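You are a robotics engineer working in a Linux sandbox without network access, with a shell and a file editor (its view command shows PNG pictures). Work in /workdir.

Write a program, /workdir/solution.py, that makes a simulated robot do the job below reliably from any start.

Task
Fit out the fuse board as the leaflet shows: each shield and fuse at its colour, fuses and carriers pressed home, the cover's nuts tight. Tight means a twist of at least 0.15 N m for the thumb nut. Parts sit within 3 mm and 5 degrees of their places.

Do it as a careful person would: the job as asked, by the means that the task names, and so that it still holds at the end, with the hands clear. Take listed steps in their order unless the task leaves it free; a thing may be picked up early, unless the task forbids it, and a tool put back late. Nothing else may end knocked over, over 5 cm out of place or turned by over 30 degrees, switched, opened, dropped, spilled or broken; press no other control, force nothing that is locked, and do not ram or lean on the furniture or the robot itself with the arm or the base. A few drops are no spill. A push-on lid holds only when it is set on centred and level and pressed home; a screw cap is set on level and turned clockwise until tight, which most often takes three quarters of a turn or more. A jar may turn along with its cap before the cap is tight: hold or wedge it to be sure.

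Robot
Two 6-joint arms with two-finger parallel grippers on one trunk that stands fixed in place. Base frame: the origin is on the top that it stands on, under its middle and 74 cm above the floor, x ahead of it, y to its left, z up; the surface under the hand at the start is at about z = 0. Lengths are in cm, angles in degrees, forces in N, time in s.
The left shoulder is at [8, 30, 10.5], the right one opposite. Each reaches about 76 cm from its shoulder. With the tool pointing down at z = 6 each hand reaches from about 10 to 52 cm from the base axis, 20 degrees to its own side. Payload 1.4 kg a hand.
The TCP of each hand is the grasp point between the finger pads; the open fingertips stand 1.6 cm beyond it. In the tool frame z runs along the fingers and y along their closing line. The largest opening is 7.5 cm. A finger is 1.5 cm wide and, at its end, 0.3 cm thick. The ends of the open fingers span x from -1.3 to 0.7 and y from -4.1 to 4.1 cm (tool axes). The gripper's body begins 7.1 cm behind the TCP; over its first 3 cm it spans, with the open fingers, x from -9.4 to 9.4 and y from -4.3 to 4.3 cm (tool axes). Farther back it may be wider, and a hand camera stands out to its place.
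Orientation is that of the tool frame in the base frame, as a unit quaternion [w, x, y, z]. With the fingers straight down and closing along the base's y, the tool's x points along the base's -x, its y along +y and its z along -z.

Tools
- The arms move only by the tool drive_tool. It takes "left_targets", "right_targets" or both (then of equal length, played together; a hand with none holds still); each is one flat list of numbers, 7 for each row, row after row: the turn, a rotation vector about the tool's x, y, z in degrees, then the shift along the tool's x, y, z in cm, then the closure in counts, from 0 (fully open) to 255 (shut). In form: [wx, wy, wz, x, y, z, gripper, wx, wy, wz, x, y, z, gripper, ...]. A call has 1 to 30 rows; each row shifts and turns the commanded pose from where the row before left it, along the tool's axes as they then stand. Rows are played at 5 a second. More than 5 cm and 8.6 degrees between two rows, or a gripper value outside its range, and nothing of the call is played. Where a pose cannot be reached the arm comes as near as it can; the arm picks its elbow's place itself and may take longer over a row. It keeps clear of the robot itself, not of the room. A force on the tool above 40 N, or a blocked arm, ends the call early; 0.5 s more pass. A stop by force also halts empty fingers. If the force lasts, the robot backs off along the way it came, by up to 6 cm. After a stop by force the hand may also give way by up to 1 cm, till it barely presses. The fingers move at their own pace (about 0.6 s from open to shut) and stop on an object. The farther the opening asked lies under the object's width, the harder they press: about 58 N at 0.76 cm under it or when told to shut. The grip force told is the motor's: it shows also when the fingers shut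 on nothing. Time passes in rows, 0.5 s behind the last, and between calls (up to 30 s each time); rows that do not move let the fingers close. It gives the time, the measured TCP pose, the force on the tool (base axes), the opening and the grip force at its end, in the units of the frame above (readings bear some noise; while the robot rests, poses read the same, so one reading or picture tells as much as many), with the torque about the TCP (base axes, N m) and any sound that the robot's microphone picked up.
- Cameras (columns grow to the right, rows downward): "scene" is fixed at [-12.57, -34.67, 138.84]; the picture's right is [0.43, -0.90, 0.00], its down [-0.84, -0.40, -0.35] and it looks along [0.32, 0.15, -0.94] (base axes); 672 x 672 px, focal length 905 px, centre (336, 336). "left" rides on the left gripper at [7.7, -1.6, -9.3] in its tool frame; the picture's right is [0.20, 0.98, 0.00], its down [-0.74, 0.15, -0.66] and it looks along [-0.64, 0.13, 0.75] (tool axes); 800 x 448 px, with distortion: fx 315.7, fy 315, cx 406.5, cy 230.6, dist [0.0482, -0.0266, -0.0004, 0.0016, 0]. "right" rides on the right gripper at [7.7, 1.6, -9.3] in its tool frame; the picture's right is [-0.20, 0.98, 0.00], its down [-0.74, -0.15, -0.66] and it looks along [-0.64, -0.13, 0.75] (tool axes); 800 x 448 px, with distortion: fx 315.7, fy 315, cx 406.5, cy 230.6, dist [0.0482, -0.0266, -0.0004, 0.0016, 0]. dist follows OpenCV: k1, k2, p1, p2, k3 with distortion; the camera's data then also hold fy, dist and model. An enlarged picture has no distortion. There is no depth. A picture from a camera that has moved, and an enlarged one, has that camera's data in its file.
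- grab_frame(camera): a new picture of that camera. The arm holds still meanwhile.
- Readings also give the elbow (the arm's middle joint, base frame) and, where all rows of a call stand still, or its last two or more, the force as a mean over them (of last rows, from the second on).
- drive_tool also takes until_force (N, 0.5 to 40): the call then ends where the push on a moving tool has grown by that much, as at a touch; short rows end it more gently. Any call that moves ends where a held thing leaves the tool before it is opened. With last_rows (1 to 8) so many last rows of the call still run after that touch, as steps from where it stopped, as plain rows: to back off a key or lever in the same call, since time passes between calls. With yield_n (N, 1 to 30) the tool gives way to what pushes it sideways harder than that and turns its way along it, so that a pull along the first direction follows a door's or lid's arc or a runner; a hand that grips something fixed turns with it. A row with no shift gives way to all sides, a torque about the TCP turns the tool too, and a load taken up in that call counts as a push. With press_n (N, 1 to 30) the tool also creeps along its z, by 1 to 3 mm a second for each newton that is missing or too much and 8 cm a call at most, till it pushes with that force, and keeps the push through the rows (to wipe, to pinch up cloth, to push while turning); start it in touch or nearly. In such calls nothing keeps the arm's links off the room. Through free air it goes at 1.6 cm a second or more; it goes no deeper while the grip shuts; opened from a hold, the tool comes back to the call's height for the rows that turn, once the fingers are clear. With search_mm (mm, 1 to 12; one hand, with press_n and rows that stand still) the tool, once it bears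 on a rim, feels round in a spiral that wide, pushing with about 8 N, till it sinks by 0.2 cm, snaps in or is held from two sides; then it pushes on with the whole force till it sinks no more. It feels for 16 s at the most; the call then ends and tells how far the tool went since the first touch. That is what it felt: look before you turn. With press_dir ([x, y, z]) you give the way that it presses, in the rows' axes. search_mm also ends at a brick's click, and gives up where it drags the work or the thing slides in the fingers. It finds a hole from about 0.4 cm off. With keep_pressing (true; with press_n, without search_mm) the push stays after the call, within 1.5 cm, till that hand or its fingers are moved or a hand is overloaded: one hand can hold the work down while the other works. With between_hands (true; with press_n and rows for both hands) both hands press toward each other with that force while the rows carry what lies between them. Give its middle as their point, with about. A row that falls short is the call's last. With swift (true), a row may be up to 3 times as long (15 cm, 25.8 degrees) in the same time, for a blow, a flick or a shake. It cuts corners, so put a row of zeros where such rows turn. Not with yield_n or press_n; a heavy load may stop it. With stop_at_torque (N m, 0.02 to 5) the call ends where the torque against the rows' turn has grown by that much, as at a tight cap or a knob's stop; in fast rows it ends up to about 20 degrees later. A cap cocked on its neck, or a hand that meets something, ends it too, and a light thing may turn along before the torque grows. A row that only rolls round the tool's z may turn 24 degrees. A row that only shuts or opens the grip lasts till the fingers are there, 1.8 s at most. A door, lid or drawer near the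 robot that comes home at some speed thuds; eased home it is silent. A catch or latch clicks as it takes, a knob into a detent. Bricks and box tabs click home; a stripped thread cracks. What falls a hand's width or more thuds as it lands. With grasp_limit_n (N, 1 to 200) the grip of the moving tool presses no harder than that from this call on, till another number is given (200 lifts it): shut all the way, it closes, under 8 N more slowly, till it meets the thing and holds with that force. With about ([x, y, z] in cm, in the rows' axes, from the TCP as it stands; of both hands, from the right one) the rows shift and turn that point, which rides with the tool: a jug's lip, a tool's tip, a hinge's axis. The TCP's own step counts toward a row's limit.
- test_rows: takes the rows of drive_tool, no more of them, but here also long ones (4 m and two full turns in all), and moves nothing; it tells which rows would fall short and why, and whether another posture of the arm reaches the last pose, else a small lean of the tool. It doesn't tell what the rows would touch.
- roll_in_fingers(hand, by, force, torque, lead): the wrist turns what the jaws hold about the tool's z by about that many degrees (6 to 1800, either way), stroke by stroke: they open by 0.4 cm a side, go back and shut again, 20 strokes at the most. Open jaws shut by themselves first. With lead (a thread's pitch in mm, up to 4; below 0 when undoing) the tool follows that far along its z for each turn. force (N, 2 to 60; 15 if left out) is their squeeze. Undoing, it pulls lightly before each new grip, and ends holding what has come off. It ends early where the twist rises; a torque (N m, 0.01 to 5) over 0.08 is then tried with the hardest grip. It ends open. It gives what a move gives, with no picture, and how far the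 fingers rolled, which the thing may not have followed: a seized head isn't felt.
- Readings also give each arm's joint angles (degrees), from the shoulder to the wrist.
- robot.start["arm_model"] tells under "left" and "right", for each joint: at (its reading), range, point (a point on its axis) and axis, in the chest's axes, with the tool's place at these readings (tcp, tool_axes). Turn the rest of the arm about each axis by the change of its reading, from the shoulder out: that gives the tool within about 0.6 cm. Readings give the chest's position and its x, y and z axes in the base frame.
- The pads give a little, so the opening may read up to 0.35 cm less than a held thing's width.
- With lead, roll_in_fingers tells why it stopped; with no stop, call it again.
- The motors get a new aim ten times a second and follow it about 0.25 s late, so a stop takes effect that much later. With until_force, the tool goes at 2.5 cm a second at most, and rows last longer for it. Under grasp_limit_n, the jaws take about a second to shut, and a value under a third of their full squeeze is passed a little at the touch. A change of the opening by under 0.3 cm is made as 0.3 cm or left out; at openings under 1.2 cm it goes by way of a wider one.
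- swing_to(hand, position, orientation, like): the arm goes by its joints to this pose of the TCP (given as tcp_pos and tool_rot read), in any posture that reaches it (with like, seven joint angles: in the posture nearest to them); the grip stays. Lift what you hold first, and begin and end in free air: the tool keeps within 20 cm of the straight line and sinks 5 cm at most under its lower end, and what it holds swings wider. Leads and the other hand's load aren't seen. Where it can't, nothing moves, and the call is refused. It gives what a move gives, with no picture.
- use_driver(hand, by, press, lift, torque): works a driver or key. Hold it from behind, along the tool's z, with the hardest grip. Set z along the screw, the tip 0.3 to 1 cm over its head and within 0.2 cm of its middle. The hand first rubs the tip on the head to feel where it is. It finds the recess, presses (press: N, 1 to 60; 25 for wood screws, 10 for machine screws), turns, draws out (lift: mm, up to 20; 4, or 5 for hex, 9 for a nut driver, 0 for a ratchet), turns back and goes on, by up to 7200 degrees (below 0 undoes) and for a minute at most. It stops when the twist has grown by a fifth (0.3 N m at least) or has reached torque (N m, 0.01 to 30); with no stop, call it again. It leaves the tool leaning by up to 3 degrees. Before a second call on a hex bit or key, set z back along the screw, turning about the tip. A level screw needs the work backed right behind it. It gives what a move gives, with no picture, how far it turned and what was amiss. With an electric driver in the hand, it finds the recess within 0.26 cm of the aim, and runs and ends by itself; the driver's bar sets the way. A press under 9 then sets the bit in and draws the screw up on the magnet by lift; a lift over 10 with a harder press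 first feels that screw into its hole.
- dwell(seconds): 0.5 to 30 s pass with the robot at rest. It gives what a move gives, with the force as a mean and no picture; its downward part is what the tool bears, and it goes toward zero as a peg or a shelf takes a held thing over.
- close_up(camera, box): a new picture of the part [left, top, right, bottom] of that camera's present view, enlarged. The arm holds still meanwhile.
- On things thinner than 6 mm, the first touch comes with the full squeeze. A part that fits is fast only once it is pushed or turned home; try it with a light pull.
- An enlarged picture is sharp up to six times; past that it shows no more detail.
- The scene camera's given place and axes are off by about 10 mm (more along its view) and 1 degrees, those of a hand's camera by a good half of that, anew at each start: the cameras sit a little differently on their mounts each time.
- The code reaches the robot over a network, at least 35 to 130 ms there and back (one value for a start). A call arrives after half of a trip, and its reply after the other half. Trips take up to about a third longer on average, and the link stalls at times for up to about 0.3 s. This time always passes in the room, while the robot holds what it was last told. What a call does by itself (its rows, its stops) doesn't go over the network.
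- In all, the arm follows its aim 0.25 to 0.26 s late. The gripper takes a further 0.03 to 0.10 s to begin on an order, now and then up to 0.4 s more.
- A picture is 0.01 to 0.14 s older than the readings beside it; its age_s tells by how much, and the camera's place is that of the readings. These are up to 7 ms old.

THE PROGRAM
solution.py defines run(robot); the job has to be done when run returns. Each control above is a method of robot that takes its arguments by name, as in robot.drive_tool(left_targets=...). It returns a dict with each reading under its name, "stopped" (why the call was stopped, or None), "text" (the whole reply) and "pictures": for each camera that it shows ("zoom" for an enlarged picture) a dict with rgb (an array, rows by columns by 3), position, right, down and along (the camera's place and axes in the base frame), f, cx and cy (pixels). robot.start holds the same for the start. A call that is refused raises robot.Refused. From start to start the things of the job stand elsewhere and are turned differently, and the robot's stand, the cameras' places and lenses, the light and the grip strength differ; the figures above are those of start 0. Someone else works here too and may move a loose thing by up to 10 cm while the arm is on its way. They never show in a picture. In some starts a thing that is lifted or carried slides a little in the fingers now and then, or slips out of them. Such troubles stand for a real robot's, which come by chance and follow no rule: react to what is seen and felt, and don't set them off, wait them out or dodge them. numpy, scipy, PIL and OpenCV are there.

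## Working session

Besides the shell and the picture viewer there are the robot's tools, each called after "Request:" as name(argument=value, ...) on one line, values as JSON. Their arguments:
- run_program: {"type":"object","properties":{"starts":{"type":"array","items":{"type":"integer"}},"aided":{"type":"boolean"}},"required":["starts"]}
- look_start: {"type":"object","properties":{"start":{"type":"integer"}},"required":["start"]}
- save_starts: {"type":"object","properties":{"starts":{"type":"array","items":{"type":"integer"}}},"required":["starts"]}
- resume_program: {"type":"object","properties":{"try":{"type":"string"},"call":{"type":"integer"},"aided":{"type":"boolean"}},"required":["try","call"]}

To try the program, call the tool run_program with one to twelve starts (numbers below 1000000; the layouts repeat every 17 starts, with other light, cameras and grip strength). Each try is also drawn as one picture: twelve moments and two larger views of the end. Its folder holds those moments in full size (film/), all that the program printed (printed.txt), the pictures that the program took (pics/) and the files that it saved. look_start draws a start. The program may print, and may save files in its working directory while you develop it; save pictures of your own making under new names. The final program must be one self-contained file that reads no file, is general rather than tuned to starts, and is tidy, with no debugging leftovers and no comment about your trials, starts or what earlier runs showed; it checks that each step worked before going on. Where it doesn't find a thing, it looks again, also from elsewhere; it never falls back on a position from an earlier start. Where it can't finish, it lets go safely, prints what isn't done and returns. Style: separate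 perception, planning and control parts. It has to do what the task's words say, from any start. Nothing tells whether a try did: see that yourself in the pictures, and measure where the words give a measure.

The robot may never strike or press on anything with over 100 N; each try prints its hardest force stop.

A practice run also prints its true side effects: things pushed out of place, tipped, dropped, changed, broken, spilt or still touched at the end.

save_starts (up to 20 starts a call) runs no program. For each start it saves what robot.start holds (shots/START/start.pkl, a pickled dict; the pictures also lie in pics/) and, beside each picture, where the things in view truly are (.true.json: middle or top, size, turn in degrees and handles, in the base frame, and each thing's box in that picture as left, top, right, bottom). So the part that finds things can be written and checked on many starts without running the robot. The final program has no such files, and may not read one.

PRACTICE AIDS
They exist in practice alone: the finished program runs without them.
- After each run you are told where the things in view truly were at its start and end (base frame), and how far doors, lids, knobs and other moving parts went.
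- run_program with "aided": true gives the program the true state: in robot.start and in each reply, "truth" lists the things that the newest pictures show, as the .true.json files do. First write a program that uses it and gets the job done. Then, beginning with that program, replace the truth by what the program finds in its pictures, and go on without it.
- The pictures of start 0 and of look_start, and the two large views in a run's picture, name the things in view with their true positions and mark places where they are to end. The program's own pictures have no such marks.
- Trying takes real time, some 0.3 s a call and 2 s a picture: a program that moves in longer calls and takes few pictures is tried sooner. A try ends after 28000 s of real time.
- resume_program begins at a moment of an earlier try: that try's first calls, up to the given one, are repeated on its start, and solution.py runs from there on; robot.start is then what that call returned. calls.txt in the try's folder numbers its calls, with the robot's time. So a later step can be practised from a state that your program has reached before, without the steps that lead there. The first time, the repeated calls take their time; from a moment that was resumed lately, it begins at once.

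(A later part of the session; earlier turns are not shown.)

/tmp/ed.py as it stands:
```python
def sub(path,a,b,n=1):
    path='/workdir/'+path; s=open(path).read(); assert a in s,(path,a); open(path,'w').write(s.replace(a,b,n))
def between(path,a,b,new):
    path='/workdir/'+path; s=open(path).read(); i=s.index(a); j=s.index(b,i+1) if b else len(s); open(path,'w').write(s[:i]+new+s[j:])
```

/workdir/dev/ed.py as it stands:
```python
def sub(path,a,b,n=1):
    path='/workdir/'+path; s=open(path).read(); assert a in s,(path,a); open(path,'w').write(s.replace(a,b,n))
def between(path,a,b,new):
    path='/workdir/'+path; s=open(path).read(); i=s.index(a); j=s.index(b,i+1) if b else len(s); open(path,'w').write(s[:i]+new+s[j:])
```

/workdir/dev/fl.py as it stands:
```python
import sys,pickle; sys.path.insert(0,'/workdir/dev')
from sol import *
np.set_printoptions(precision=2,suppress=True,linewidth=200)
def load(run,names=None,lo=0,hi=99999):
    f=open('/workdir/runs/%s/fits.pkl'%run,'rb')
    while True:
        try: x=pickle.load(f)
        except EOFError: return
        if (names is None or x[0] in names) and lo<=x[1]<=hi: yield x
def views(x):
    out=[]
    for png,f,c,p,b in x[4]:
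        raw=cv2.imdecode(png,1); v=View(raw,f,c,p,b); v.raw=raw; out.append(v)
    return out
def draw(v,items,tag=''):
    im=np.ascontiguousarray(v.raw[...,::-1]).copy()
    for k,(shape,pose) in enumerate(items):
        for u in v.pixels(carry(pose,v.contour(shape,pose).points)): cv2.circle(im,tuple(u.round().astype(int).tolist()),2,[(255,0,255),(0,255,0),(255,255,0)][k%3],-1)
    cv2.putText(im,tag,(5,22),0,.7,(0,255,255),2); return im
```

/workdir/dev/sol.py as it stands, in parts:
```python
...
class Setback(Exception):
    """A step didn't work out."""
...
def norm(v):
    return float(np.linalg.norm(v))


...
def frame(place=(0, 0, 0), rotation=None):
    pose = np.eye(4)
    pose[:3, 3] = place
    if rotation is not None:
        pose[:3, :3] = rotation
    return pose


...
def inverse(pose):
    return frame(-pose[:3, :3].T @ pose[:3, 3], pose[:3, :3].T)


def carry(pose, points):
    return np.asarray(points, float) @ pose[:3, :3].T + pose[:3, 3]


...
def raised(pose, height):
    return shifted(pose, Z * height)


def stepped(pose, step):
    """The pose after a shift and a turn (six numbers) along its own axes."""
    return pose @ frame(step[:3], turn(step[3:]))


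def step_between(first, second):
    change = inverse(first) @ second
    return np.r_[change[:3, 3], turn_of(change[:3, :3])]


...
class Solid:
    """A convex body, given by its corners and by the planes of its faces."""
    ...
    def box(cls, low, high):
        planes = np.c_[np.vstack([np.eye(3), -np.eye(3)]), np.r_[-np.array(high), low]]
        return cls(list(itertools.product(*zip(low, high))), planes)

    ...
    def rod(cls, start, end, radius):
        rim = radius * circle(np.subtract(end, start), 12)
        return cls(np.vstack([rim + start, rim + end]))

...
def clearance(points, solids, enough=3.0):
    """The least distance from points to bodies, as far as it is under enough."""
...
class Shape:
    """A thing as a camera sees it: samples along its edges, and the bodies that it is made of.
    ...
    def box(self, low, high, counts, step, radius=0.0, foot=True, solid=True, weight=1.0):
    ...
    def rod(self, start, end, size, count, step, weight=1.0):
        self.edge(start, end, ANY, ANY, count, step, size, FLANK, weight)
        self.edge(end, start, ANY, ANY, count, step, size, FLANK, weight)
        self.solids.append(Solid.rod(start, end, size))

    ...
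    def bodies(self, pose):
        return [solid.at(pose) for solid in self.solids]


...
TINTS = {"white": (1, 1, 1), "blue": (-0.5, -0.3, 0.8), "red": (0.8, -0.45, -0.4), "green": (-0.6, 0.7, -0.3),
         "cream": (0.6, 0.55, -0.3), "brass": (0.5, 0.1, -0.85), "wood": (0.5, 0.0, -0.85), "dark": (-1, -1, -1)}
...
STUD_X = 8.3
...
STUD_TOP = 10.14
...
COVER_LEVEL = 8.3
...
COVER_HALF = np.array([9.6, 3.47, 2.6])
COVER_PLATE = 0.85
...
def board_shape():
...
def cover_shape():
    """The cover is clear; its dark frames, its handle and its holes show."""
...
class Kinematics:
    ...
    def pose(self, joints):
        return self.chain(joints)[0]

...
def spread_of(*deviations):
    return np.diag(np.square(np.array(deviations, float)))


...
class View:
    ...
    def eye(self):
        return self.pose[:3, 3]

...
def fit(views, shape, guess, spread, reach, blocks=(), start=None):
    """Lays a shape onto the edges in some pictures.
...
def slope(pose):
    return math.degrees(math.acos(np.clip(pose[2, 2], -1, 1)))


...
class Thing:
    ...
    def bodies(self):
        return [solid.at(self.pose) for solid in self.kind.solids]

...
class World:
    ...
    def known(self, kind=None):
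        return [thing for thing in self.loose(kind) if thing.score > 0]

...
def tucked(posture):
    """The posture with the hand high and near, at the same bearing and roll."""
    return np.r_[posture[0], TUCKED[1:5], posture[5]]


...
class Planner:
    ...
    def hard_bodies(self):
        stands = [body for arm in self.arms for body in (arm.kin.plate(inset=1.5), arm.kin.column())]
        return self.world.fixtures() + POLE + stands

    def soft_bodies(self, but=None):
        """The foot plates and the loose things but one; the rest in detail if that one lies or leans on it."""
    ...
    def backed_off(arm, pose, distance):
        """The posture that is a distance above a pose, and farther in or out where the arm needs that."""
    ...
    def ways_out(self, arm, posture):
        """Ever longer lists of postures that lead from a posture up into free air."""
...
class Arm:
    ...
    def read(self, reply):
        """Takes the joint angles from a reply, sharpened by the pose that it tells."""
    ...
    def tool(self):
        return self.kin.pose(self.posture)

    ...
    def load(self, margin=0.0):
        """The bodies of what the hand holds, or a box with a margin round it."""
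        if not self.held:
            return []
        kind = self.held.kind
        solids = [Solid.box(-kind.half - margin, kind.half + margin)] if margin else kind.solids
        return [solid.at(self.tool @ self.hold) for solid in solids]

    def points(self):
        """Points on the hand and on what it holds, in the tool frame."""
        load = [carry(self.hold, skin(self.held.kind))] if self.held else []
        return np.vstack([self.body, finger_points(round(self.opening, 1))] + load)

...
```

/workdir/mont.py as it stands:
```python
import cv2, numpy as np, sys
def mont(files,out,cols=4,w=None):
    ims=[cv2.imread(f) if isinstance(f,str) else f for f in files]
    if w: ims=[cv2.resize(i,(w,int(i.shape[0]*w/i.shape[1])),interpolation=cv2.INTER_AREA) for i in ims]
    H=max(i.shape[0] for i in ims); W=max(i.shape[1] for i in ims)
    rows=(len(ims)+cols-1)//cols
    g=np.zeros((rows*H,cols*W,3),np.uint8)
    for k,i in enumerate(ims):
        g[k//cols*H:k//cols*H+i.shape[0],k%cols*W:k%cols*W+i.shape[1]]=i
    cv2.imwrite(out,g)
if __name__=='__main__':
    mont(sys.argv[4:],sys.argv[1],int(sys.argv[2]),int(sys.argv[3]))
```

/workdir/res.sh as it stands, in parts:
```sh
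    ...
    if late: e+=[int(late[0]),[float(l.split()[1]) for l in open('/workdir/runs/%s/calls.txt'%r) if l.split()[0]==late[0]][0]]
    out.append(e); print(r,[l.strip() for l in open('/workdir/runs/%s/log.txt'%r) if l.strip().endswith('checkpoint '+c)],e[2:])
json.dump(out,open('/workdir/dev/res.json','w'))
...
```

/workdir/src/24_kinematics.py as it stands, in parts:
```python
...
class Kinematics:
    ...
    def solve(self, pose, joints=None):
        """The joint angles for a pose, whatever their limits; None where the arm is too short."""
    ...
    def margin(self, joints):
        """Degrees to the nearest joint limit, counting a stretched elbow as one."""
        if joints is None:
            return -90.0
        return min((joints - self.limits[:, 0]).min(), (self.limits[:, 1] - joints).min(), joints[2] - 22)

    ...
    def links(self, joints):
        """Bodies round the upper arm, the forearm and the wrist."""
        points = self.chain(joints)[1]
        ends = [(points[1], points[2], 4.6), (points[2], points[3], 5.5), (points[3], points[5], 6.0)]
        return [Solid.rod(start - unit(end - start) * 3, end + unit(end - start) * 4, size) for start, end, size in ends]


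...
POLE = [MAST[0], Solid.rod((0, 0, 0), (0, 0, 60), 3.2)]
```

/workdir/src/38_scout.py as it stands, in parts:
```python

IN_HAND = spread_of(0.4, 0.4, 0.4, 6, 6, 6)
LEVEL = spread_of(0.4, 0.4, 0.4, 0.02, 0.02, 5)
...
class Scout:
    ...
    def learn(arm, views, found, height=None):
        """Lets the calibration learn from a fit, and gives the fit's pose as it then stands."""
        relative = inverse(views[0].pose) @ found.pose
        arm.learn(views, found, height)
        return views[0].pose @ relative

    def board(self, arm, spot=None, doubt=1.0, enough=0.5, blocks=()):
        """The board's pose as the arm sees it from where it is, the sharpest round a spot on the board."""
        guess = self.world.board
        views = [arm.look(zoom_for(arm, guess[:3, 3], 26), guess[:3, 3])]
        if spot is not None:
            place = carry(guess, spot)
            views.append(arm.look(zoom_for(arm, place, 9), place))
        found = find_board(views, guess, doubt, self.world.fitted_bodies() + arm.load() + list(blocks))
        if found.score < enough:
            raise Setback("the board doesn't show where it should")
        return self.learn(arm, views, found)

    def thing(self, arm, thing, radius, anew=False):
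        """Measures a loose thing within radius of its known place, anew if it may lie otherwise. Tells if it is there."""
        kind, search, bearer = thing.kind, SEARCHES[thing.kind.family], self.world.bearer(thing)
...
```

```bash
cd /workdir && cat build.py | head -40; cat dev/sol.py 2>/dev/null | head -5; sed -n 75,100p src/36_world.py; cat > dev/t40.py <<'E'
from fl import *
import re,glob
def covered_shape(w=1.0):
    shape, lift = Shape(), Z * COVER_LEVEL
    board,cover=board_shape(),cover_shape()
    shape.table=np.vstack([board.table,cover.table+np.r_[lift,np.zeros(15)]])
    shape.solids=board.solids+cover.bodies(frame(lift))+[Solid.box(lift-COVER_HALF+.3,lift+(9.3,3.15,COVER_PLATE-.15))]
    for x in (-STUD_X,STUD_X):
        shape.rod((x,0,COVER_LEVEL+COVER_PLATE),(x,0,STUD_TOP-.1),.25,8,TINTS['brass'],w)
    return shape
SH=covered_shape()
for run in sys.argv[1:]:
    L=open('/workdir/runs/%s/log.txt'%run).read().split('\n')
    c=[int(l[1:l.index(']')]) for l in L if '>> seated cover' in l]
    if not c: continue
    offs={int(l[1:l.index(']')]):l for l in L if ' board ' in l}
    print(run,[l[l.index('>>'):][:70] for l in L if '>> seated cover' in l][-1])
    A=[];B=[]
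    for x in load(run,['board'],c[-1]+1):
        vs=views(x); old=x[5]
        o=np.array(re.search(r'off \[([^\]]*)\]',offs[x[1]]).group(1).split(),float)
        guess=old.pose@inverse(stepped(np.eye(4),o))
        blocks=[b for b in x[6] if not (np.ptp(b.corners,axis=0).max()>4.5 and b.corners[:,2].max()>9)] if hasattr(x[6][0],'corners') else None
        if blocks is None: print(vars(x[6][0]).keys()); sys.exit()
        f=fit(vs,SH,guess,spread_of(.8,.8,.8,2.5,2.5,2.5),.3,blocks)
        sx=min((-STUD_X,STUD_X),key=lambda s:norm(carry(guess,np.array([s,0,10]))-x[7][:3,3])); p=np.array([sx,0,10.])
        a=carry(inverse(guess)@old.pose,p)-p; b=carry(inverse(guess)@f.pose,p)-p
        A.append(a);B.append(b)
        if len(sys.argv)==2:
            print(x[1],'%.2f'%old.score,a,'%.2f'%f.score,b)
            cv2.imwrite('/workdir/v/c%d.jpg'%x[1],draw(vs[-1],[(SH,f.pose)]))
    print('  old',np.abs(A).mean(0),np.abs(A).max(0),'new',np.abs(B).mean(0),np.abs(B).max(0))
E
sed -n '/^class Solid/,/^def hidden/p' src/10_geometry.py | head -50; python3 build.py e_full >/dev/null; cd dev && python3 t40.py 073_start142
```

```text
import glob,sys
parts=sorted(glob.glob('/workdir/src/*.py'))
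text='\n'.join(open(p).read().rstrip('\n')+'\n' for p in parts)
open('/workdir/dev/sol.py','w').write(text)
if len(sys.argv)>1:
    if sys.argv[1]=='final': open('/workdir/solution.py','w').write(text)
    else: open('/workdir/solution.py','w').write("import sys; sys.path.insert(0,'/workdir/dev')\n"+open(f'/workdir/dev/{sys.argv[1]}.py').read()+'''
_run=run
def run(robot):
    import traceback
    try: _run(robot)
    except Exception as e:
        print('CRASH',repr(e),[(f.name,f.lineno) for f in traceback.extract_tb(e.__traceback__)[-4:]])
''')
"""Fits out the fuse board: shields, fuses, carriers, cover and thumb nuts, in the leaflet's order.

The file has five parts: geometry, models, perception, planning and control, followed by the job
that ties them together. Lengths are in cm, angles in degrees, forces in N and torques in N m.
"""
        self.calibration, self.leaflet, self.things = calibration, None, []
        self.filled, self.misses = {}, []
        self.upset = set()    # kinds with which something has gone wrong, so that they may have toppled

    @property
    def board(self):
        return self.calibration.board

    def loose(self, kind=None):
        return [thing for thing in self.things if thing.home is None and not thing.held and kind in (None, thing.kind)]

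    def fitted(self):
        return [thing for thing in self.things if thing.home is not None]

    def fit_in(self, thing, seat, home):
        thing.home, thing.score, self.filled[seat.name] = home, 1.0, thing

    def miss(self, thing):
        """Notes that a close look didn't show a thing where it was taken to be."""
        thing.score = 0
        self.misses.append((thing.kind, thing.place.copy()))

    def false_alarm(self, kind, found):
        return sum(other is kind and norm(place - found.pose[:3, 3]) < 3 for other, place in self.misses) > 1

    def missing(self, kind):
class Solid:
    """A convex body, given by its corners and by the planes of its faces."""

    def __init__(self, corners, planes=None):
        self.corners = np.asarray(corners, float)
        if planes is None:
            planes = np.unique(ConvexHull(self.corners).equations.round(6), axis=0)
        self.planes = planes
        self.middle = self.corners.mean(0)
        self.radius = np.linalg.norm(self.corners - self.middle, axis=1).max()

    @classmethod
    def box(cls, low, high):
        planes = np.c_[np.vstack([np.eye(3), -np.eye(3)]), np.r_[-np.array(high), low]]
        return cls(list(itertools.product(*zip(low, high))), planes)

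    @classmethod
    def rod(cls, start, end, radius):
        rim = radius * circle(np.subtract(end, start), 12)
        return cls(np.vstack([rim + start, rim + end]))

    def at(self, pose):
        normals = self.planes[:, :3] @ pose[:3, :3].T
        return Solid(carry(pose, self.corners), np.c_[normals, self.planes[:, 3] - normals @ pose[:3, 3]])

    def depths(self, points):
        """How far points lie outside the body; negative inside."""
        return (points @ self.planes[:, :3].T + self.planes[:, 3]).max(1)

    def hides(self, eye, points, grow=0.0):
        """Whether the body, grown a little, lies between the eye and each point."""
        room = grow - self.planes[:, 3] - self.planes[:, :3] @ eye
        rate = (points - eye) @ self.planes[:, :3].T
        rate[rate == 0] = 1e-12
        share = room / rate
        enter = np.where(rate < 0, share, 0).max(1)
        leave = np.where(rate > 0, share, 1).min(1)
        return enter < np.minimum(leave, 1)


def circle(axis, count):
    """Unit vectors spread evenly round an axis."""
    axis = unit(axis)
    first = unit(np.cross(axis, (0.6, 0.48, 0.64)))
    angles = np.arange(count)[:, None] * 2 * np.pi / count
    return first * np.cos(angles) + np.cross(axis, first) * np.sin(angles)


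def hidden(solids, eye, points, grow=0.0):
073_start142 >> seated cover [ 0.05 -0.   -0.12  0.37  0.51 -0.05] [([32.6, -9.9, 8
1176 0.94 [0.02 0.06 0.13] 0.73 [-0.06 -0.   -0.21]
1182 0.91 [-0.31 -0.03 -0.4 ] 0.59 [-0.07  0.05 -0.15]
1188 0.89 [0.08 0.06 0.12] 0.67 [-0.02  0.05 -0.14]
1194 0.93 [-0.33 -0.04 -0.42] 0.57 [-0.07  0.03 -0.18]
1217 0.87 [-0.21 -0.14 -0.24] 0.69 [0.03 0.07 0.03]
1223 0.90 [0.07 0.   0.18] 0.71 [ 0.05  0.05 -0.05]
1229 0.90 [ 0.05 -0.03  0.19] 0.70 [ 0.02  0.02 -0.07]
1255 0.82 [-0.01 -0.1  -0.05] 0.37 [0.09 0.05 0.14]
1260 0.84 [0.05 0.1  0.04] 0.53 [0.06 0.09 0.05]
1265 0.97 [0.02 0.04 0.03] 0.47 [0.07 0.08 0.05]
1272 0.76 [-0.03  0.   -0.02] 0.54 [0.07 0.07 0.22]
1277 0.92 [0.01 0.01 0.04] 0.60 [0.05 0.16 0.09]
1282 0.80 [0.02 0.1  0.05] 0.55 [0.04 0.1  0.05]
1347 0.86 [0.01 0.   0.09] 0.58 [0.07 0.06 0.28]
1352 0.84 [-0.38 -0.07 -0.47] 0.47 [ 0.09 -0.06  0.15]
1358 0.81 [0.04 0.04 0.1 ] 0.45 [ 0.1  -0.07  0.12]
1364 0.87 [-0.35 -0.03 -0.49] 0.46 [ 0.08 -0.06  0.11]
1384 0.77 [-0.27 -0.37 -0.47] 0.34 [ 0.01 -0.12 -0.03]
1390 0.78 [-0.02  0.02 -0.01] 0.58 [0.11 0.01 0.26]
1396 0.73 [ 0.06 -0.03  0.15] 0.41 [0.1  0.01 0.23]
1402 0.74 [ 0.01 -0.04  0.09] 0.50 [0.11 0.09 0.31]
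1424 0.84 [-0.08 -0.17 -0.07] 0.68 [0.02 0.15 0.08]
1429 0.90 [-0.01  0.13  0.  ] 0.65 [0.06 0.18 0.03]
1434 0.97 [ 0.01  0.12 -0.02] 0.51 [0.07 0.12 0.05]
1441 0.90 [-0.02 -0.01 -0.  ] 0.81 [ 0.06  0.11 -0.  ]
1446 0.98 [0.03 0.03 0.04] 0.76 [0.06 0.08 0.02]
1451 0.79 [0.02 0.12 0.02] 0.59 [0.08 0.19 0.03]
  old [0.09 0.07 0.15] [0.38 0.37 0.49] new [0.06 0.08 0.12] [0.11 0.19 0.31]
```

```bash
cd /workdir && python3 mont.py v/a.png 2 800 v/c1182.jpg v/c1229.jpg v/c1255.jpg v/c1384.jpg v/c1265.jpg v/c1402.jpg; rm v/c1*.jpg
```

```text
(no output)
```

View /workdir/v/a.png

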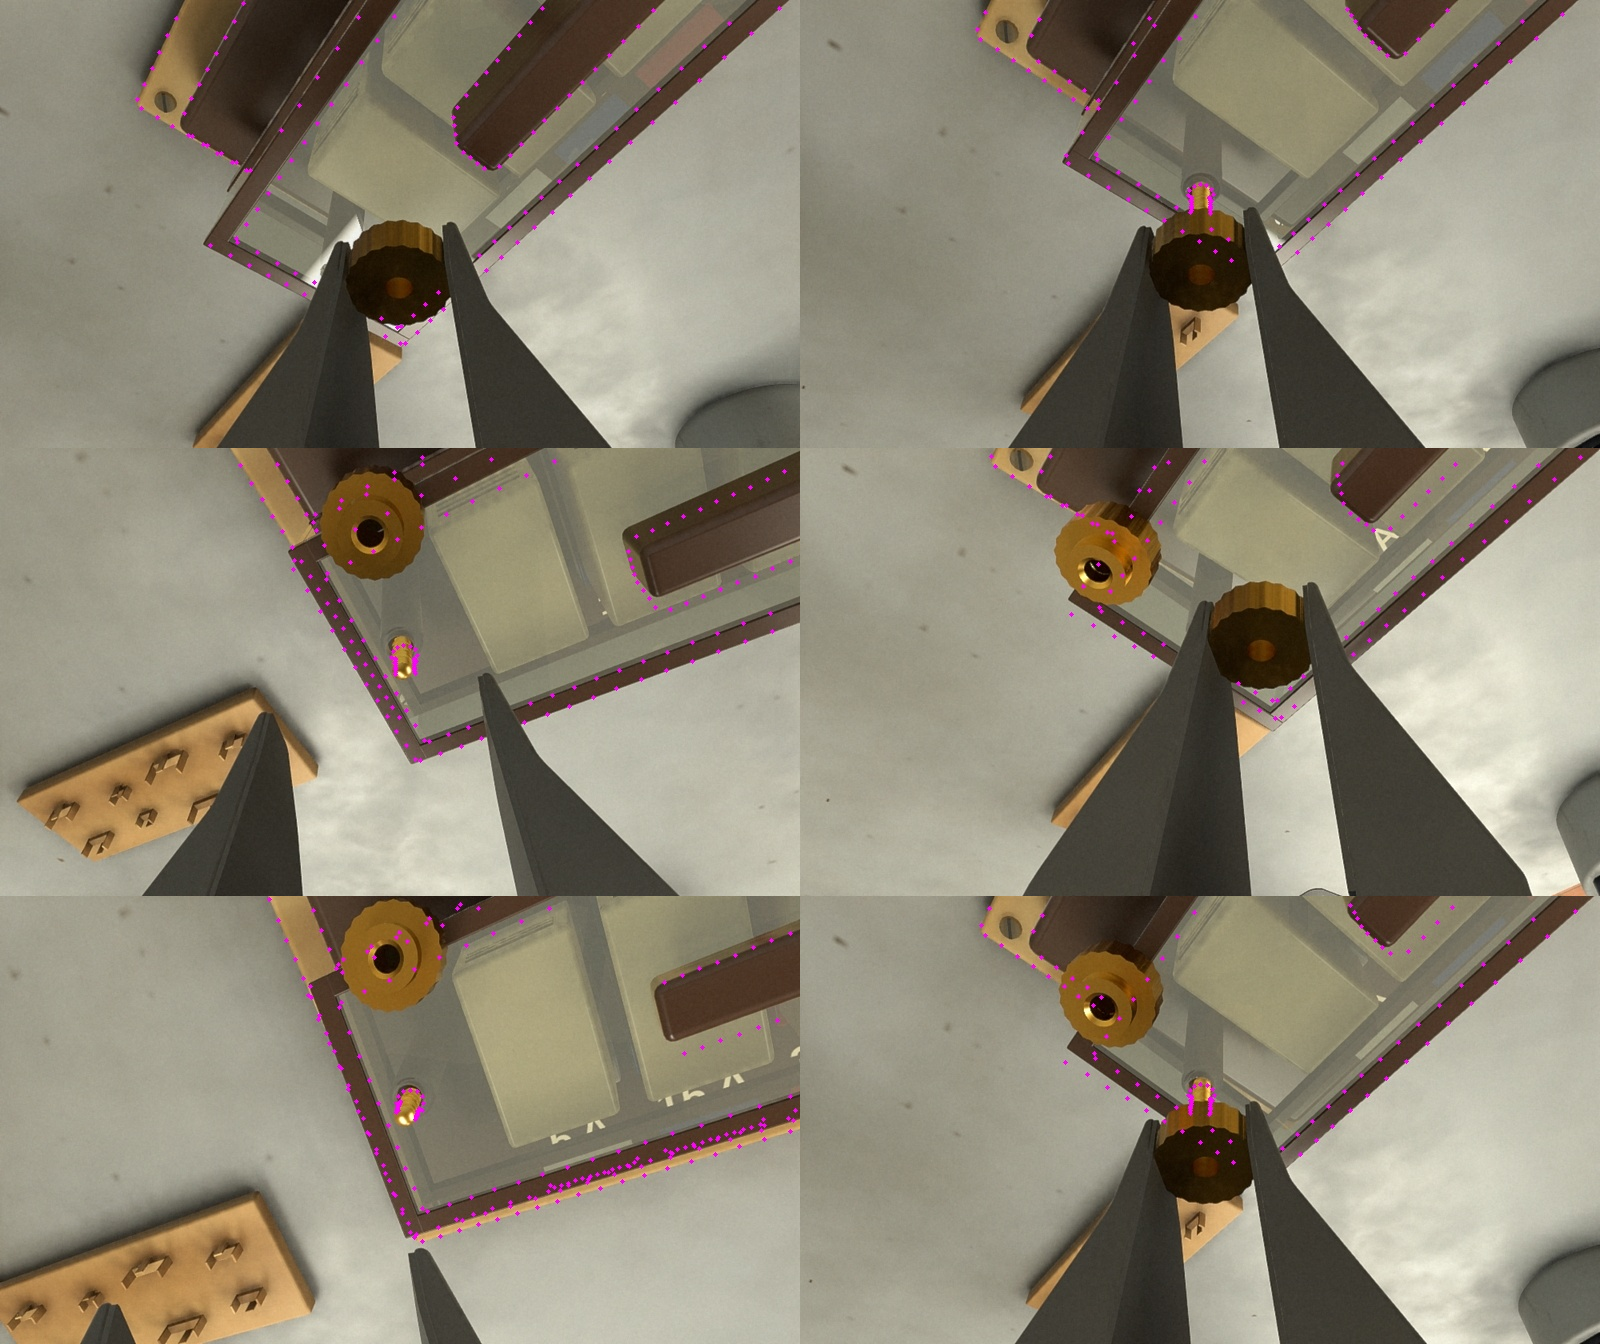

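```bash
cd /workdir && cat > dev/t40.py <<'E'
from fl import *
import re,glob
SH=cover_shape()
for run in sys.argv[1:]:
    L=open('/workdir/runs/%s/log.txt'%run).read().split('\n')
    c=[int(l[1:l.index(']')]) for l in L if '>> seated cover' in l]
    if not c: continue
    offs={int(l[1:l.index(']')]):l for l in L if ' board ' in l}
    A=[];B=[];S=[];R=[]
    for x in load(run,['board'],c[-1]+1):
        vs=views(x); old=x[5]
        o=np.array(re.search(r'off \[([^\]]*)\]',offs[x[1]]).group(1).split(),float)
        guess=old.pose@inverse(stepped(np.eye(4),o))
        blocks=[b for b in x[6] if b.corners[:,2].max()>9.6 and np.ptp(b.corners,axis=0).max()<4.5]
        f=max((fit(vs,SH,stepped(raised(p,COVER_LEVEL),(0,0,0,0,0,0)),spread_of(.4,.4,.4,4,1,1),.3,blocks) for p in (guess,old.pose)),key=lambda f:f.score)
        sx=min((-STUD_X,STUD_X),key=lambda s:norm(carry(guess,np.array([s,0,10]))-x[7][:3,3])); p=np.array([sx,0,COVER_LEVEL+.8])
        a=carry(inverse(guess)@old.pose,p)-p; b=carry(inverse(guess)@f.pose,p-Z*COVER_LEVEL)-p
        if x[8]<3: A.append(a);B.append(b);S.append(f.score);R.append(step_between(guess,f.pose)[3])
        if len(sys.argv)==2:
            print(x[1],'%.2f'%old.score,a,'%.2f'%f.score,b,step_between(guess,f.pose)[3:])
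            cv2.imwrite('/workdir/v/c%d.jpg'%x[1],draw(vs[-1],[(SH,f.pose)]))
    A,B=np.array(A),np.array(B)
    print(run,len(A),'old',A.mean(0),A.std(0),'new',B.mean(0),B.std(0),'maxdiff',np.abs(A-B).max(0),'score %.2f %.2f'%(min(S),np.mean(S)),'roll %.1f'%np.abs(R).max())
E
cd dev && python3 t40.py 073_start142; python3 t40.py $(cd ../runs; ls -d 073* 069* 070* 2>/dev/null)
```

```text
1176 0.94 [0.02 0.06 0.13] 0.85 [-0.02  0.22  0.11] [ 0.85 -0.1   0.24]
1182 0.91 [-0.3  -0.02 -0.4 ] 0.76 [0.04 0.2  0.12] [0.72 0.   0.17]
1188 0.89 [0.08 0.06 0.12] 0.83 [0.08 0.21 0.13] [ 0.78 -0.11  0.18]
1194 0.93 [-0.31 -0.03 -0.42] 0.72 [0.05 0.17 0.06] [ 0.76 -0.2   0.31]
1217 0.87 [-0.2  -0.13 -0.24] 0.82 [0.06 0.08 0.09] [ 0.66 -0.03  0.47]
1223 0.90 [0.07 0.01 0.18] 0.79 [0.08 0.15 0.13] [0.6  0.07 0.36]
1229 0.90 [ 0.06 -0.03  0.19] 0.73 [0.05 0.11 0.11] [0.61 0.02 0.46]
1255 0.82 [-0.01 -0.1  -0.05] 0.42 [0.06 0.   0.02] [-2.57  0.81 -0.32]
1260 0.84 [0.05 0.09 0.04] 0.81 [0.06 0.25 0.1 ] [-7.38  0.26 -0.18]
1265 0.97 [0.02 0.04 0.03] 0.65 [0.08 0.11 0.09] [-1.25  1.04 -0.38]
1272 0.76 [-0.03  0.   -0.02] 0.82 [0.08 0.15 0.1 ] [-6.56 -0.56  0.54]
1277 0.92 [0.01 0.01 0.04] 0.56 [-0.03  0.12 -0.09] [-5.5   0.36  0.09]
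1282 0.80 [0.02 0.09 0.05] 0.73 [0.04 0.22 0.08] [-7.06  0.34 -0.38]
1347 0.86 [ 0.01 -0.    0.09] 0.80 [0.05 0.13 0.1 ] [-6.58 -0.41  0.47]
1352 0.84 [-0.37 -0.06 -0.47] 0.78 [0.08 0.14 0.13] [-6.62 -0.13  0.34]
1358 0.81 [0.05 0.04 0.1 ] 0.68 [-0.01  0.1   0.  ] [-7.63  1.01 -0.33]
1364 0.87 [-0.34 -0.02 -0.49] 0.56 [-0.08  0.16 -0.3 ] [-1.11  0.1   0.03]
1384 0.77 [-0.26 -0.33 -0.47] 0.78 [0.12 0.09 0.13] [-7.16 -0.12  0.41]
1390 0.78 [-0.03  0.02 -0.01] 0.82 [0.12 0.14 0.13] [-7.01 -0.27  0.35]
1396 0.73 [ 0.06 -0.03  0.15] 0.81 [0.11 0.14 0.12] [-7.06 -0.34  0.45]
1402 0.74 [ 0.01 -0.04  0.09] 0.80 [0.1  0.13 0.11] [-7.   -0.3   0.47]
1424 0.84 [-0.08 -0.16 -0.07] 0.73 [0.02 0.15 0.07] [ 0.47 -0.05  0.23]
1429 0.90 [-0.02  0.12  0.  ] 0.70 [0.04 0.16 0.  ] [-0.35  0.76 -0.1 ]
1434 0.97 [ 0.01  0.11 -0.02] 0.75 [0.07 0.23 0.07] [-0.01 -0.61 -0.13]
1441 0.90 [-0.02 -0.01 -0.  ] 0.85 [0.07 0.12 0.05] [ 0.5   0.29 -0.03]
1446 0.98 [0.02 0.03 0.04] 0.75 [ 0.01  0.08 -0.05] [-0.43  0.68  0.14]
1451 0.79 [0.02 0.11 0.02] 0.82 [0.12 0.17 0.08] [ 1.16 -0.62  0.16]
073_start142 15 old [-0.1  -0.03 -0.1 ] [0.17 0.09 0.27] new [0.06 0.15 0.08] [0.05 0.04 0.11] maxdiff [0.45 0.43 0.6 ] score 0.56 0.77 roll 7.6
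069_start124 9 old [ 0.07 -0.    0.03] [0.08 0.02 0.02] new [ 0.11  0.01 -0.09] [0.12 0.07 0.07] maxdiff [0.1  0.09 0.24] score 0.64 0.71 roll 0.7
069_start125 9 old [0.05 0.02 0.05] [0.04 0.02 0.11] new [0.14 0.16 0.09] [0.06 0.04 0.1 ] maxdiff [0.22 0.22 0.23] score 0.54 0.76 roll 1.4
069_start126 8 old [0.09 0.01 0.03] [0.04 0.02 0.03] new [-0.    0.09 -0.08] [0.1  0.04 0.03] maxdiff [0.15 0.12 0.18] score 0.65 0.73 roll 0.7
070_start128 12 old [0.01 0.04 0.1 ] [0.04 0.03 0.06] new [0.01 0.17 0.07] [0.03 0.05 0.07] maxdiff [0.08 0.15 0.07] score 0.65 0.70 roll 1.0
070_start129 8 old [0.08 0.01 0.03] [0.05 0.01 0.02] new [ 0.05  0.04 -0.08] [0.1  0.01 0.06] maxdiff [0.09 0.04 0.19] score 0.64 0.74 roll 0.8
070_start132 8 old [0.06 0.   0.02] [0.05 0.01 0.02] new [-0.03 -0.   -0.08] [0.11 0.07 0.04] maxdiff [0.15 0.12 0.18] score 0.63 0.71 roll 0.8
070_start133 8 old [0.   0.03 0.03] [0.07 0.02 0.02] new [-0.    0.06 -0.05] [0.06 0.1  0.09] maxdiff [0.06 0.18 0.29] score 0.56 0.65 roll 1.0
070_start135 8 old [ 0.08  0.01 -0.  ] [0.03 0.02 0.05] new [ 0.1   0.05 -0.08] [0.07 0.09 0.08] maxdiff [0.08 0.15 0.15] score 0.62 0.74 roll 1.3
073_start142 15 old [-0.1  -0.03 -0.1 ] [0.17 0.09 0.27] new [0.06 0.15 0.08] [0.05 0.04 0.11] maxdiff [0.45 0.43 0.6 ] score 0.56 0.77 roll 7.6
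073_start143 8 old [0.09 0.01 0.01] [0.08 0.02 0.03] new [ 0.    0.11 -0.06] [0.13 0.03 0.04] maxdiff [0.21 0.14 0.14] score 0.59 0.70 roll 0.7
073_start144 8 old [0.03 0.01 0.06] [0.04 0.05 0.06] new [-0.01  0.16  0.01] [0.1  0.07 0.05] maxdiff [0.17 0.2  0.15] score 0.52 0.64 roll 0.9
073_start145 8 old [-0.05  0.02  0.11] [0.05 0.07 0.09] new [-0.01  0.13  0.12] [0.07 0.06 0.09] maxdiff [0.14 0.22 0.23] score 0.48 0.62 roll 1.8
073_start146 8 old [0.04 0.02 0.04] [0.05 0.01 0.02] new [ 0.07  0.03 -0.07] [0.11 0.07 0.03] maxdiff [0.1  0.11 0.17] score 0.60 0.73 roll 0.7
073_start147 8 old [-0.01 -0.02  0.04] [0.04 0.03 0.02] new [ 0.01  0.07 -0.02] [0.05 0.03 0.08] maxdiff [0.07 0.14 0.15] score 0.57 0.66 roll 1.9
073_start148 10 old [0.03 0.03 0.03] [0.04 0.04 0.04] new [ 0.02  0.16 -0.05] [0.13 0.1  0.17] maxdiff [0.21 0.27 0.31] score 0.40 0.59 roll 2.0
073_start155 8 old [-0.01 -0.02  0.08] [0.07 0.01 0.06] new [ 0.11  0.06 -0.07] [0.07 0.02 0.03] maxdiff [0.15 0.11 0.28] score 0.88 0.93 roll 1.0
```

```bash
cd /workdir && cat > dev/t41.py <<'E'
from fl import *
import re,glob
rows=[]
for run in sys.argv[1:]:
    L=open('/workdir/runs/%s/log.txt'%run).read().split('\n')
    offs={int(l[1:l.index(']')]):l for l in L if ' board ' in l and 'off [' in l}
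    c=[int(l[1:l.index(']')]) for l in L if '>> seated cover' in l]
    for x in load(run,['board'],150):
        old=x[5]
        if x[1] not in offs: continue
        o=np.array(re.search(r'off \[([^\]]*)\]',offs[x[1]]).group(1).split(),float)
        guess=old.pose@inverse(stepped(np.eye(4),o))
        p=carry(inverse(guess),carry(x[7],Z*1.2)); p[2]=min(p[2],10) if c and x[1]>c[-1] else min(p[2],7)
        if np.abs(p[:2]).max()>10: continue
        J=np.hstack([np.eye(3),np.radians(np.cross(p,np.eye(3)))])
        sd=np.sqrt(np.linalg.eigvalsh(J@old.spread@J.T)[-1])
        a=carry(inverse(guess)@old.pose,p)-p
        rows.append((sd,norm(a),bool(c) and x[1]>c[-1],old.score))
        if norm(a)>.35 or sd>.06: print(run,x[1],'cov' if rows[-1][2] else '','%.2f sd %.3f'%(old.score,sd),a)
R=np.array(rows)
for cov in(0,1):
  for lo,hi in((0,.01),(.01,.02),(.02,.03),(.03,.05),(.05,.08),(.08,9)):
    m=(R[:,0]>=lo)&(R[:,0]<hi)&(R[:,2]==cov)
    if m.any(): print(cov,lo,hi,m.sum(),'rms %.2f max %.2f'%(np.sqrt((R[m,1]**2).mean()),R[m,1].max()))
E
cd dev && python3 t41.py $(cd ../runs; ls -d 073* 069* 070* 2>/dev/null) | tail -60
```

```text
070_start128 1501 cov 0.91 sd 0.066 [0.02 0.06 0.13]
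070_start128 1514 cov 0.91 sd 0.068 [0.05 0.07 0.1 ]
070_start128 1526 cov 0.92 sd 0.069 [0.03 0.04 0.08]
070_start129 990  0.92 sd 0.132 [ 0.08 -0.01 -0.21]
070_start133 1066  0.84 sd 0.199 [0.04 0.01 0.26]
070_start133 1072  0.85 sd 0.176 [0.11 0.01 0.35]
070_start133 1099  0.65 sd 0.115 [ 0.21 -0.64  0.25]
070_start133 1104  0.73 sd 0.141 [-0.03  0.02  0.01]
070_start133 1308 cov 0.87 sd 0.061 [ 0.12 -0.02  0.05]
070_start135 1519 cov 0.94 sd 0.596 [0.04 0.01 0.01]
073_start142 1176 cov 0.94 sd 0.194 [0.02 0.06 0.13]
073_start142 1182 cov 0.91 sd 0.595 [-0.31 -0.03 -0.36]
073_start142 1188 cov 0.89 sd 0.581 [0.08 0.06 0.12]
073_start142 1194 cov 0.93 sd 0.603 [-0.33 -0.04 -0.38]
073_start142 1217 cov 0.87 sd 0.576 [-0.21 -0.13 -0.21]
073_start142 1223 cov 0.90 sd 0.578 [0.07 0.   0.18]
073_start142 1229 cov 0.90 sd 0.580 [ 0.05 -0.03  0.19]
073_start142 1255 cov 0.82 sd 0.677 [-0.01 -0.1  -0.05]
073_start142 1260 cov 0.84 sd 0.062 [0.05 0.1  0.03]
073_start142 1265 cov 0.97 sd 0.076 [0.01 0.04 0.03]
073_start142 1272 cov 0.76 sd 0.650 [-0.03  0.   -0.02]
073_start142 1347 cov 0.86 sd 0.242 [0.01 0.   0.09]
073_start142 1352 cov 0.84 sd 0.663 [-0.38 -0.07 -0.43]
073_start142 1358 cov 0.81 sd 0.688 [0.04 0.04 0.1 ]
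073_start142 1364 cov 0.87 sd 0.647 [-0.35 -0.04 -0.46]
073_start142 1384 cov 0.77 sd 0.800 [-0.27 -0.36 -0.43]
073_start142 1390 cov 0.78 sd 0.657 [-0.02  0.02 -0.01]
073_start142 1396 cov 0.73 sd 0.648 [ 0.06 -0.03  0.15]
073_start142 1402 cov 0.74 sd 0.656 [ 0.01 -0.04  0.09]
073_start142 1424 cov 0.84 sd 0.683 [-0.08 -0.17 -0.07]
073_start142 1441 cov 0.90 sd 0.591 [-0.02 -0.01 -0.  ]
073_start144 1213  0.70 sd 0.144 [0.01 0.04 0.02]
073_start145 924  0.88 sd 0.095 [-0.04  0.03  0.09]
073_start145 930  0.85 sd 0.086 [-0.03  0.03  0.14]
073_start145 957  0.76 sd 0.231 [-0.04  0.02 -0.03]
073_start145 1211 cov 0.90 sd 0.088 [0.01 0.08 0.29]
073_start145 1217 cov 0.88 sd 0.083 [-0.11  0.13  0.12]
073_start145 1237 cov 0.84 sd 0.086 [-0.11  0.08  0.14]
073_start145 1243 cov 0.88 sd 0.096 [-0.1   0.13  0.13]
073_start146 2178  0.76 sd 0.112 [-0.01 -0.05  0.09]
073_start146 2360 cov 0.72 sd 0.024 [ 0.15 -0.36  0.28]
073_start148 1078  0.78 sd 0.148 [ 0.   -0.02  0.01]
073_start155 1047  0.72 sd 0.156 [-0.07  0.02 -0.02]
073_start155 1069 cov 0.97 sd 0.104 [ 0.07 -0.    0.06]
073_start155 1074 cov 0.97 sd 0.094 [ 0.08 -0.02  0.23]
073_start155 1099 cov 0.97 sd 0.094 [ 0.06 -0.03  0.12]
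073_start155 1104 cov 0.96 sd 0.090 [ 0.03 -0.05  0.08]
073_start155 1242 cov 0.97 sd 0.080 [ 0.03 -0.02  0.07]
0 0 0.01 959 rms 0.07 max 0.29
0 0.01 0.02 99 rms 0.09 max 0.26
0 0.02 0.03 21 rms 0.08 max 0.13
0 0.03 0.05 8 rms 0.11 max 0.17
0 0.05 0.08 5 rms 0.14 max 0.16
0 0.08 9 18 rms 0.30 max 0.72
1 0 0.01 29 rms 0.12 max 0.20
1 0.01 0.02 84 rms 0.09 max 0.20
1 0.02 0.03 20 rms 0.14 max 0.48
1 0.03 0.05 8 rms 0.10 max 0.15
1 0.05 0.08 11 rms 0.15 max 0.24
1 0.08 9 36 rms 0.26 max 0.63
```

```bash
cd /workdir && python3 - <<'E'
import sys; sys.path.insert(0,'/workdir/dev')
from ed import *
sub('src/38_scout.py','''            raise Setback("the board doesn't show where it should")
        return self.learn(arm, views, found)
''','''            raise Setback("the board doesn't show where it should")
        seen = self.learn(arm, views, found)
        trust = KNOWN @ np.linalg.inv(KNOWN + 4 * found.spread)    # what the views leave open stays as it is known
        return stepped(self.world.board, trust @ step_between(self.world.board, seen))
''')
sub('src/38_scout.py','''IN_HAND = ''','''KNOWN = spread_of(0.15, 0.15, 0.15, 0.6, 0.6, 0.6)
IN_HAND = ''')
E
python3 build.py; cat > dev/t42.py <<'E'
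from fl import *
pl,side,goal=pickle.load(open(sys.argv[1],'rb'))
arm=[a for a in pl.arms if a.side==side][0]
print(arm.posture,arm.kin.limits.T,arm.tool[:3,3],180-slope(arm.tool),arm.kin.margin(arm.posture),goal,arm.held)
for h in(.9,1.8,3): 
    p=arm.kin.solve(raised(arm.tool,h),arm.posture); print(h,p,arm.kin.margin(p))
for d in(2.5,6,11): print(d,pl.backed_off(arm,arm.tool,d))
for t in pl.world.known(): print(t.kind.name,t.place,slope(t.pose))
for w in pl.ways_out(arm,arm.posture): print([arm.kin.pose(p)[:3,3] for p in w])
E
cd dev; python3 t42.py ../runs/073_start142/route_1498.pkl; cat ../src/24_kinematics.py | sed -n 1,70p
```

```text
[ 85.81  39.5   80.89  86.73 121.46 -46.31] [[-148.  -88.    2.  -88.    2. -118.]
 [ 173.  118.  175.   88.  178.  118.]] [19.65 -0.28  7.29] 40.600495302842546 1.2662498755400549 [-80.   -1.5  97.5  79.   90.    0. ] None
0.9 [ 85.81  38.92  79.74  88.46 121.46 -46.31] -0.46036061899512504
1.8 [ 85.81  38.4   78.5   90.22 121.46 -46.31] -2.2165029316287104
3 [ 85.81  37.8   76.71  92.61 121.46 -46.31] -4.605236787468328
2.5 [ 87.74  28.83  90.48  82.62 123.11 -42.92]
6 [ 91.17  15.14 100.13  80.21 126.01 -37.34]
11 [ 98.25  -1.63 107.48  83.24 131.63 -26.56]
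rest [25.93 14.77  1.15] 0.0
nut [20.15  0.13  0.7 ] 0.0
nut [44.26 -4.81  1.05] 90.0
[array([19.65, -0.28,  7.29])]
[array([19.65, -0.28,  7.29]), array([18.72,  1.77,  9.78])]
[array([19.65, -0.28,  7.29]), array([18.72,  1.77,  9.78]), array([17.43,  4.64, 13.29])]
[array([19.65, -0.28,  7.29]), array([18.72,  1.77,  9.78]), array([17.43,  4.64, 13.29]), array([15.58,  8.74, 18.29])]
[array([19.65, -0.28,  7.29]), array([18.72,  1.77,  9.78]), array([17.43,  4.64, 13.29]), array([15.58,  8.74, 18.29]), array([11.17,  2.98, 22.47])]

JOINTS = [0, 1, 3, 4, 5, 6]
STIFFNESS = np.radians([80, 80, 80, 10, 10, 10])    # N m for each degree that a joint trails its aim


class Kinematics:
    """The nominal chain of one arm, as robot.start tells it."""

    def __init__(self, start, side):
        model, chest = start["arm_model"][side], np.array(start["chest position"])
        self.home = np.array(model["at"])[JOINTS]
        self.limits = np.array(model["range"])[JOINTS]
        self.points = np.array(model["point"])[JOINTS] + chest
        self.axes = unit(np.array(model["axis"])[JOINTS])
        self.tool = frame(np.array(model["tcp"]) + chest, squared_up(np.array(model["tool_axes"]).T))
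        self.foot = self.points[0] * (1, 1, 0)

    def chain(self, joints):
        """The tool's pose, and a point on and the direction of each joint's axis."""
        rotation, shift, points, axes = np.eye(3), np.zeros(3), [], []
        for point, axis, angle in zip(self.points, self.axes, joints - self.home):
            points.append(rotation @ point + shift)
            axes.append(rotation @ axis)
            rotation = rotation @ turn(axis * angle)
            shift = points[-1] - rotation @ point
        return frame(shift, rotation) @ self.tool, np.array(points), np.array(axes)

    def pose(self, joints):
        return self.chain(joints)[0]

    def jacobian(self, joints, point=None):
        """The tool's pose, and how a point that rides on it shifts and turns with each joint."""
        pose, points, axes = self.chain(joints)
        lever = (pose[:3, 3] if point is None else point) - points
        return pose, np.vstack([np.radians(np.cross(axes, lever)).T, axes.T])

    def solve(self, pose, joints=None):
        """The joint angles for a pose, whatever their limits; None where the arm is too short."""
        if joints is None:
            azimuth = bearing(carry(pose, (-4.4, 0, -16.5)) - self.foot)
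            roll = wrap(bearing(pose[:3, 1]) - 90 - azimuth)
            joints = np.array([azimuth * self.axes[0, 2], 25, 85, 70, 90, roll * self.axes[5, 2]])
        for _ in range(16):
            now, jacobian = self.jacobian(joints)
            turning = np.degrees(cv2.Rodrigues(pose[:3, :3] @ now[:3, :3].T)[0].ravel())
            error = np.r_[pose[:3, 3] - now[:3, 3], turning]
            if np.abs(error).max() < 2e-3:
                return joints
            step = np.linalg.solve(jacobian.T @ jacobian + 1e-5 * np.eye(6), jacobian.T @ error)
            joints = joints + step * min(1, 30 / np.abs(step).max())
        return None

    def margin(self, joints):
        """Degrees to the nearest joint limit, counting a stretched elbow as one."""
        if joints is None:
            return -90.0
        return min((joints - self.limits[:, 0]).min(), (self.limits[:, 1] - joints).min(), joints[2] - 22)

    def loads(self, joints):
        """The arm's own weight as a torque on each joint, in rough units."""
        pose, points, axes = self.chain(joints)
        masses = [((points[1] + points[2]) / 2, 1.0, 1), ((points[2] + points[3]) / 2, 1.0, 2),
                  (points[4], 0.5, 3), ((points[5] + pose[:3, 3]) / 2, 0.7, 5)]
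        loads = np.zeros(6)
        for place, mass, last in masses:
            loads[:last + 1] += mass * dot(np.cross(place - points, -Z), axes)[:last + 1] / 30
        return loads

    def plate(self, inset=0.0):
        half = np.array([3.8 - inset, 10.3 - inset, 0])
```

```bash
cd /workdir && cat >> dev/t42.py <<'E'
pts=arm.points(); named=[('hard%d'%k,b) for k,b in enumerate(pl.hard_bodies())]+[('soft%d'%k,b) for k,b in enumerate(pl.soft_bodies())]+[('other%d'%k,b) for o in pl.arms if o is not arm for k,b in enumerate(o.kin.links(o.posture)+o.blocks())]
w=pl.ways_out(arm,arm.posture)[-1]+[tucked(goal),goal]
for a,b in zip(w,w[1:]):
    for p in np.linspace(a,b,5)[:-1]:
        P=carry(arm.kin.pose(p),pts); c=min((clearance(P,[b],5),n,b.middle.round(1).tolist()) for n,b in named)
        print(p.round(),arm.kin.pose(p)[:3,3],'low %.1f'%P[:,2].min(),'%.2f'%c[0],c[1:])
print([ (b.corners.min(0),b.corners.max(0)) for b in POLE])
E
cd dev; python3 t42.py ../runs/073_start142/route_1498.pkl | tail -26; sed -n '70,85p' ../src/24_kinematics.py
```

```text
[array([19.65, -0.28,  7.29]), array([18.72,  1.77,  9.78]), array([17.43,  4.64, 13.29]), array([15.58,  8.74, 18.29]), array([11.17,  2.98, 22.47])]
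[ 86.  40.  81.  87. 121. -46.] [19.65 -0.28  7.29] low 5.6 2.87 ('hard39', [0.0, -0.0, 6.0])
[ 86.  37.  83.  86. 122. -45.] [19.4   0.18  7.97] low 6.3 2.30 ('hard39', [0.0, -0.0, 6.0])
[ 87.  34.  86.  85. 122. -45.] [19.17  0.68  8.62] low 6.9 1.82 ('hard39', [0.0, -0.0, 6.0])
[ 87.  31.  88.  84. 123. -44.] [18.94  1.21  9.22] low 7.4 1.29 ('hard39', [0.0, -0.0, 6.0])
[ 88.  29.  90.  83. 123. -43.] [18.72  1.77  9.78] low 7.9 0.74 ('hard39', [0.0, -0.0, 6.0])
[ 89.  25.  93.  82. 124. -42.] [18.37  2.42 10.77] low 8.8 -0.13 ('hard40', [0.0, -0.0, 30.0])
[ 89.  22.  95.  81. 125. -40.] [18.03  3.12 11.69] low 9.7 -1.79 ('hard40', [0.0, -0.0, 30.0])
[ 90.  19.  98.  81. 125. -39.] [17.72  3.86 12.52] low 10.4 -2.71 ('hard40', [0.0, -0.0, 30.0])
[ 91.  15. 100.  80. 126. -37.] [17.43  4.64 13.29] low 11.1 -2.74 ('hard40', [0.0, -0.0, 30.0])
[ 93.  11. 102.  81. 127. -35.] [16.86  5.56 14.73] low 12.5 -2.23 ('hard40', [0.0, -0.0, 30.0])
[ 95.   7. 104.  82. 129. -32.] [16.36  6.56 16.05] low 13.8 -2.19 ('hard40', [0.0, -0.0, 30.0])
[ 96.   3. 106.  82. 130. -29.] [15.93  7.63 17.23] low 14.9 -2.85 ('hard40', [0.0, -0.0, 30.0])
[ 98.  -2. 107.  83. 132. -27.] [15.58  8.74 18.29] low 15.9 -2.04 ('hard40', [0.0, -0.0, 30.0])
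[ 95.  -3. 103.  82. 121. -31.] [14.64  7.78 18.27] low 15.9 -2.12 ('hard40', [0.0, -0.0, 30.0])
[ 92.  -5.  98.  81. 111. -36.] [13.53  6.39 18.9 ] low 16.7 -1.03 ('hard40', [0.0, -0.0, 30.0])
[ 89.  -6.  94.  79. 100. -41.] [12.35  4.72 20.28] low 18.2 -0.73 ('hard40', [0.0, -0.0, 30.0])
[ 86.  -8.  89.  78.  90. -46.] [11.17  2.98 22.47] low 20.3 -0.98 ('hard40', [0.0, -0.0, 30.0])
[ 44.  -8.  89.  78.  90. -35.] [26.89 13.06 22.28] low 20.2 5.00 ('hard0', [32.2, -5.3, 4.6])
[  3.  -8.  89.  78.  90. -23.] [32.42 30.37 22.13] low 20.1 5.00 ('hard0', [32.2, -5.3, 4.6])
[-39.  -8.  89.  78.  90. -12.] [25.87 46.95 22.04] low 20.2 5.00 ('hard0', [32.2, -5.3, 4.6])
[-80.  -8.  89.  78.  90.   0.] [10.52 55.62 22.01] low 20.2 5.00 ('hard0', [32.2, -5.3, 4.6])
[-80.  -6.  91.  78.  90.   0.] [10.46 55.26 20.4 ] low 18.6 5.00 ('hard0', [32.2, -5.3, 4.6])
[-80.  -5.  93.  79.  90.   0.] [10.38 54.81 18.86] low 17.1 5.00 ('hard0', [32.2, -5.3, 4.6])
[-80.  -3.  95.  79.  90.   0.] [10.28 54.27 17.37] low 15.7 5.00 ('hard0', [32.2, -5.3, 4.6])
[(array([-5.93, -5.93,  0.  ]), array([ 5.93,  5.93, 12.  ])), (array([-3.16, -3.16,  0.  ]), array([ 3.16,  3.16, 60.  ]))]
        half = np.array([3.8 - inset, 10.3 - inset, 0])
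        return Solid.box(self.foot - half, self.foot + half + Z * 0.4)

    def column(self):
        return Solid.rod(self.foot, self.foot + Z * 14, 4.6)

    def links(self, joints):
        """Bodies round the upper arm, the forearm and the wrist."""
        points = self.chain(joints)[1]
        ends = [(points[1], points[2], 4.6), (points[2], points[3], 5.5), (points[3], points[5], 6.0)]
        return [Solid.rod(start - unit(end - start) * 3, end + unit(end - start) * 4, size) for start, end, size in ends]


# The robot's mast as it shows, leaning back, and the room over its foot that the hands keep out of.
MAST = [Solid.rod((0, 0, 0), (0, 0, 12), 6.0), Solid.rod((0, 0, 8), (-16, 0, 60), 3.0)]
POLE = [MAST[0], Solid.rod((0, 0, 0), (0, 0, 60), 3.2)]
```

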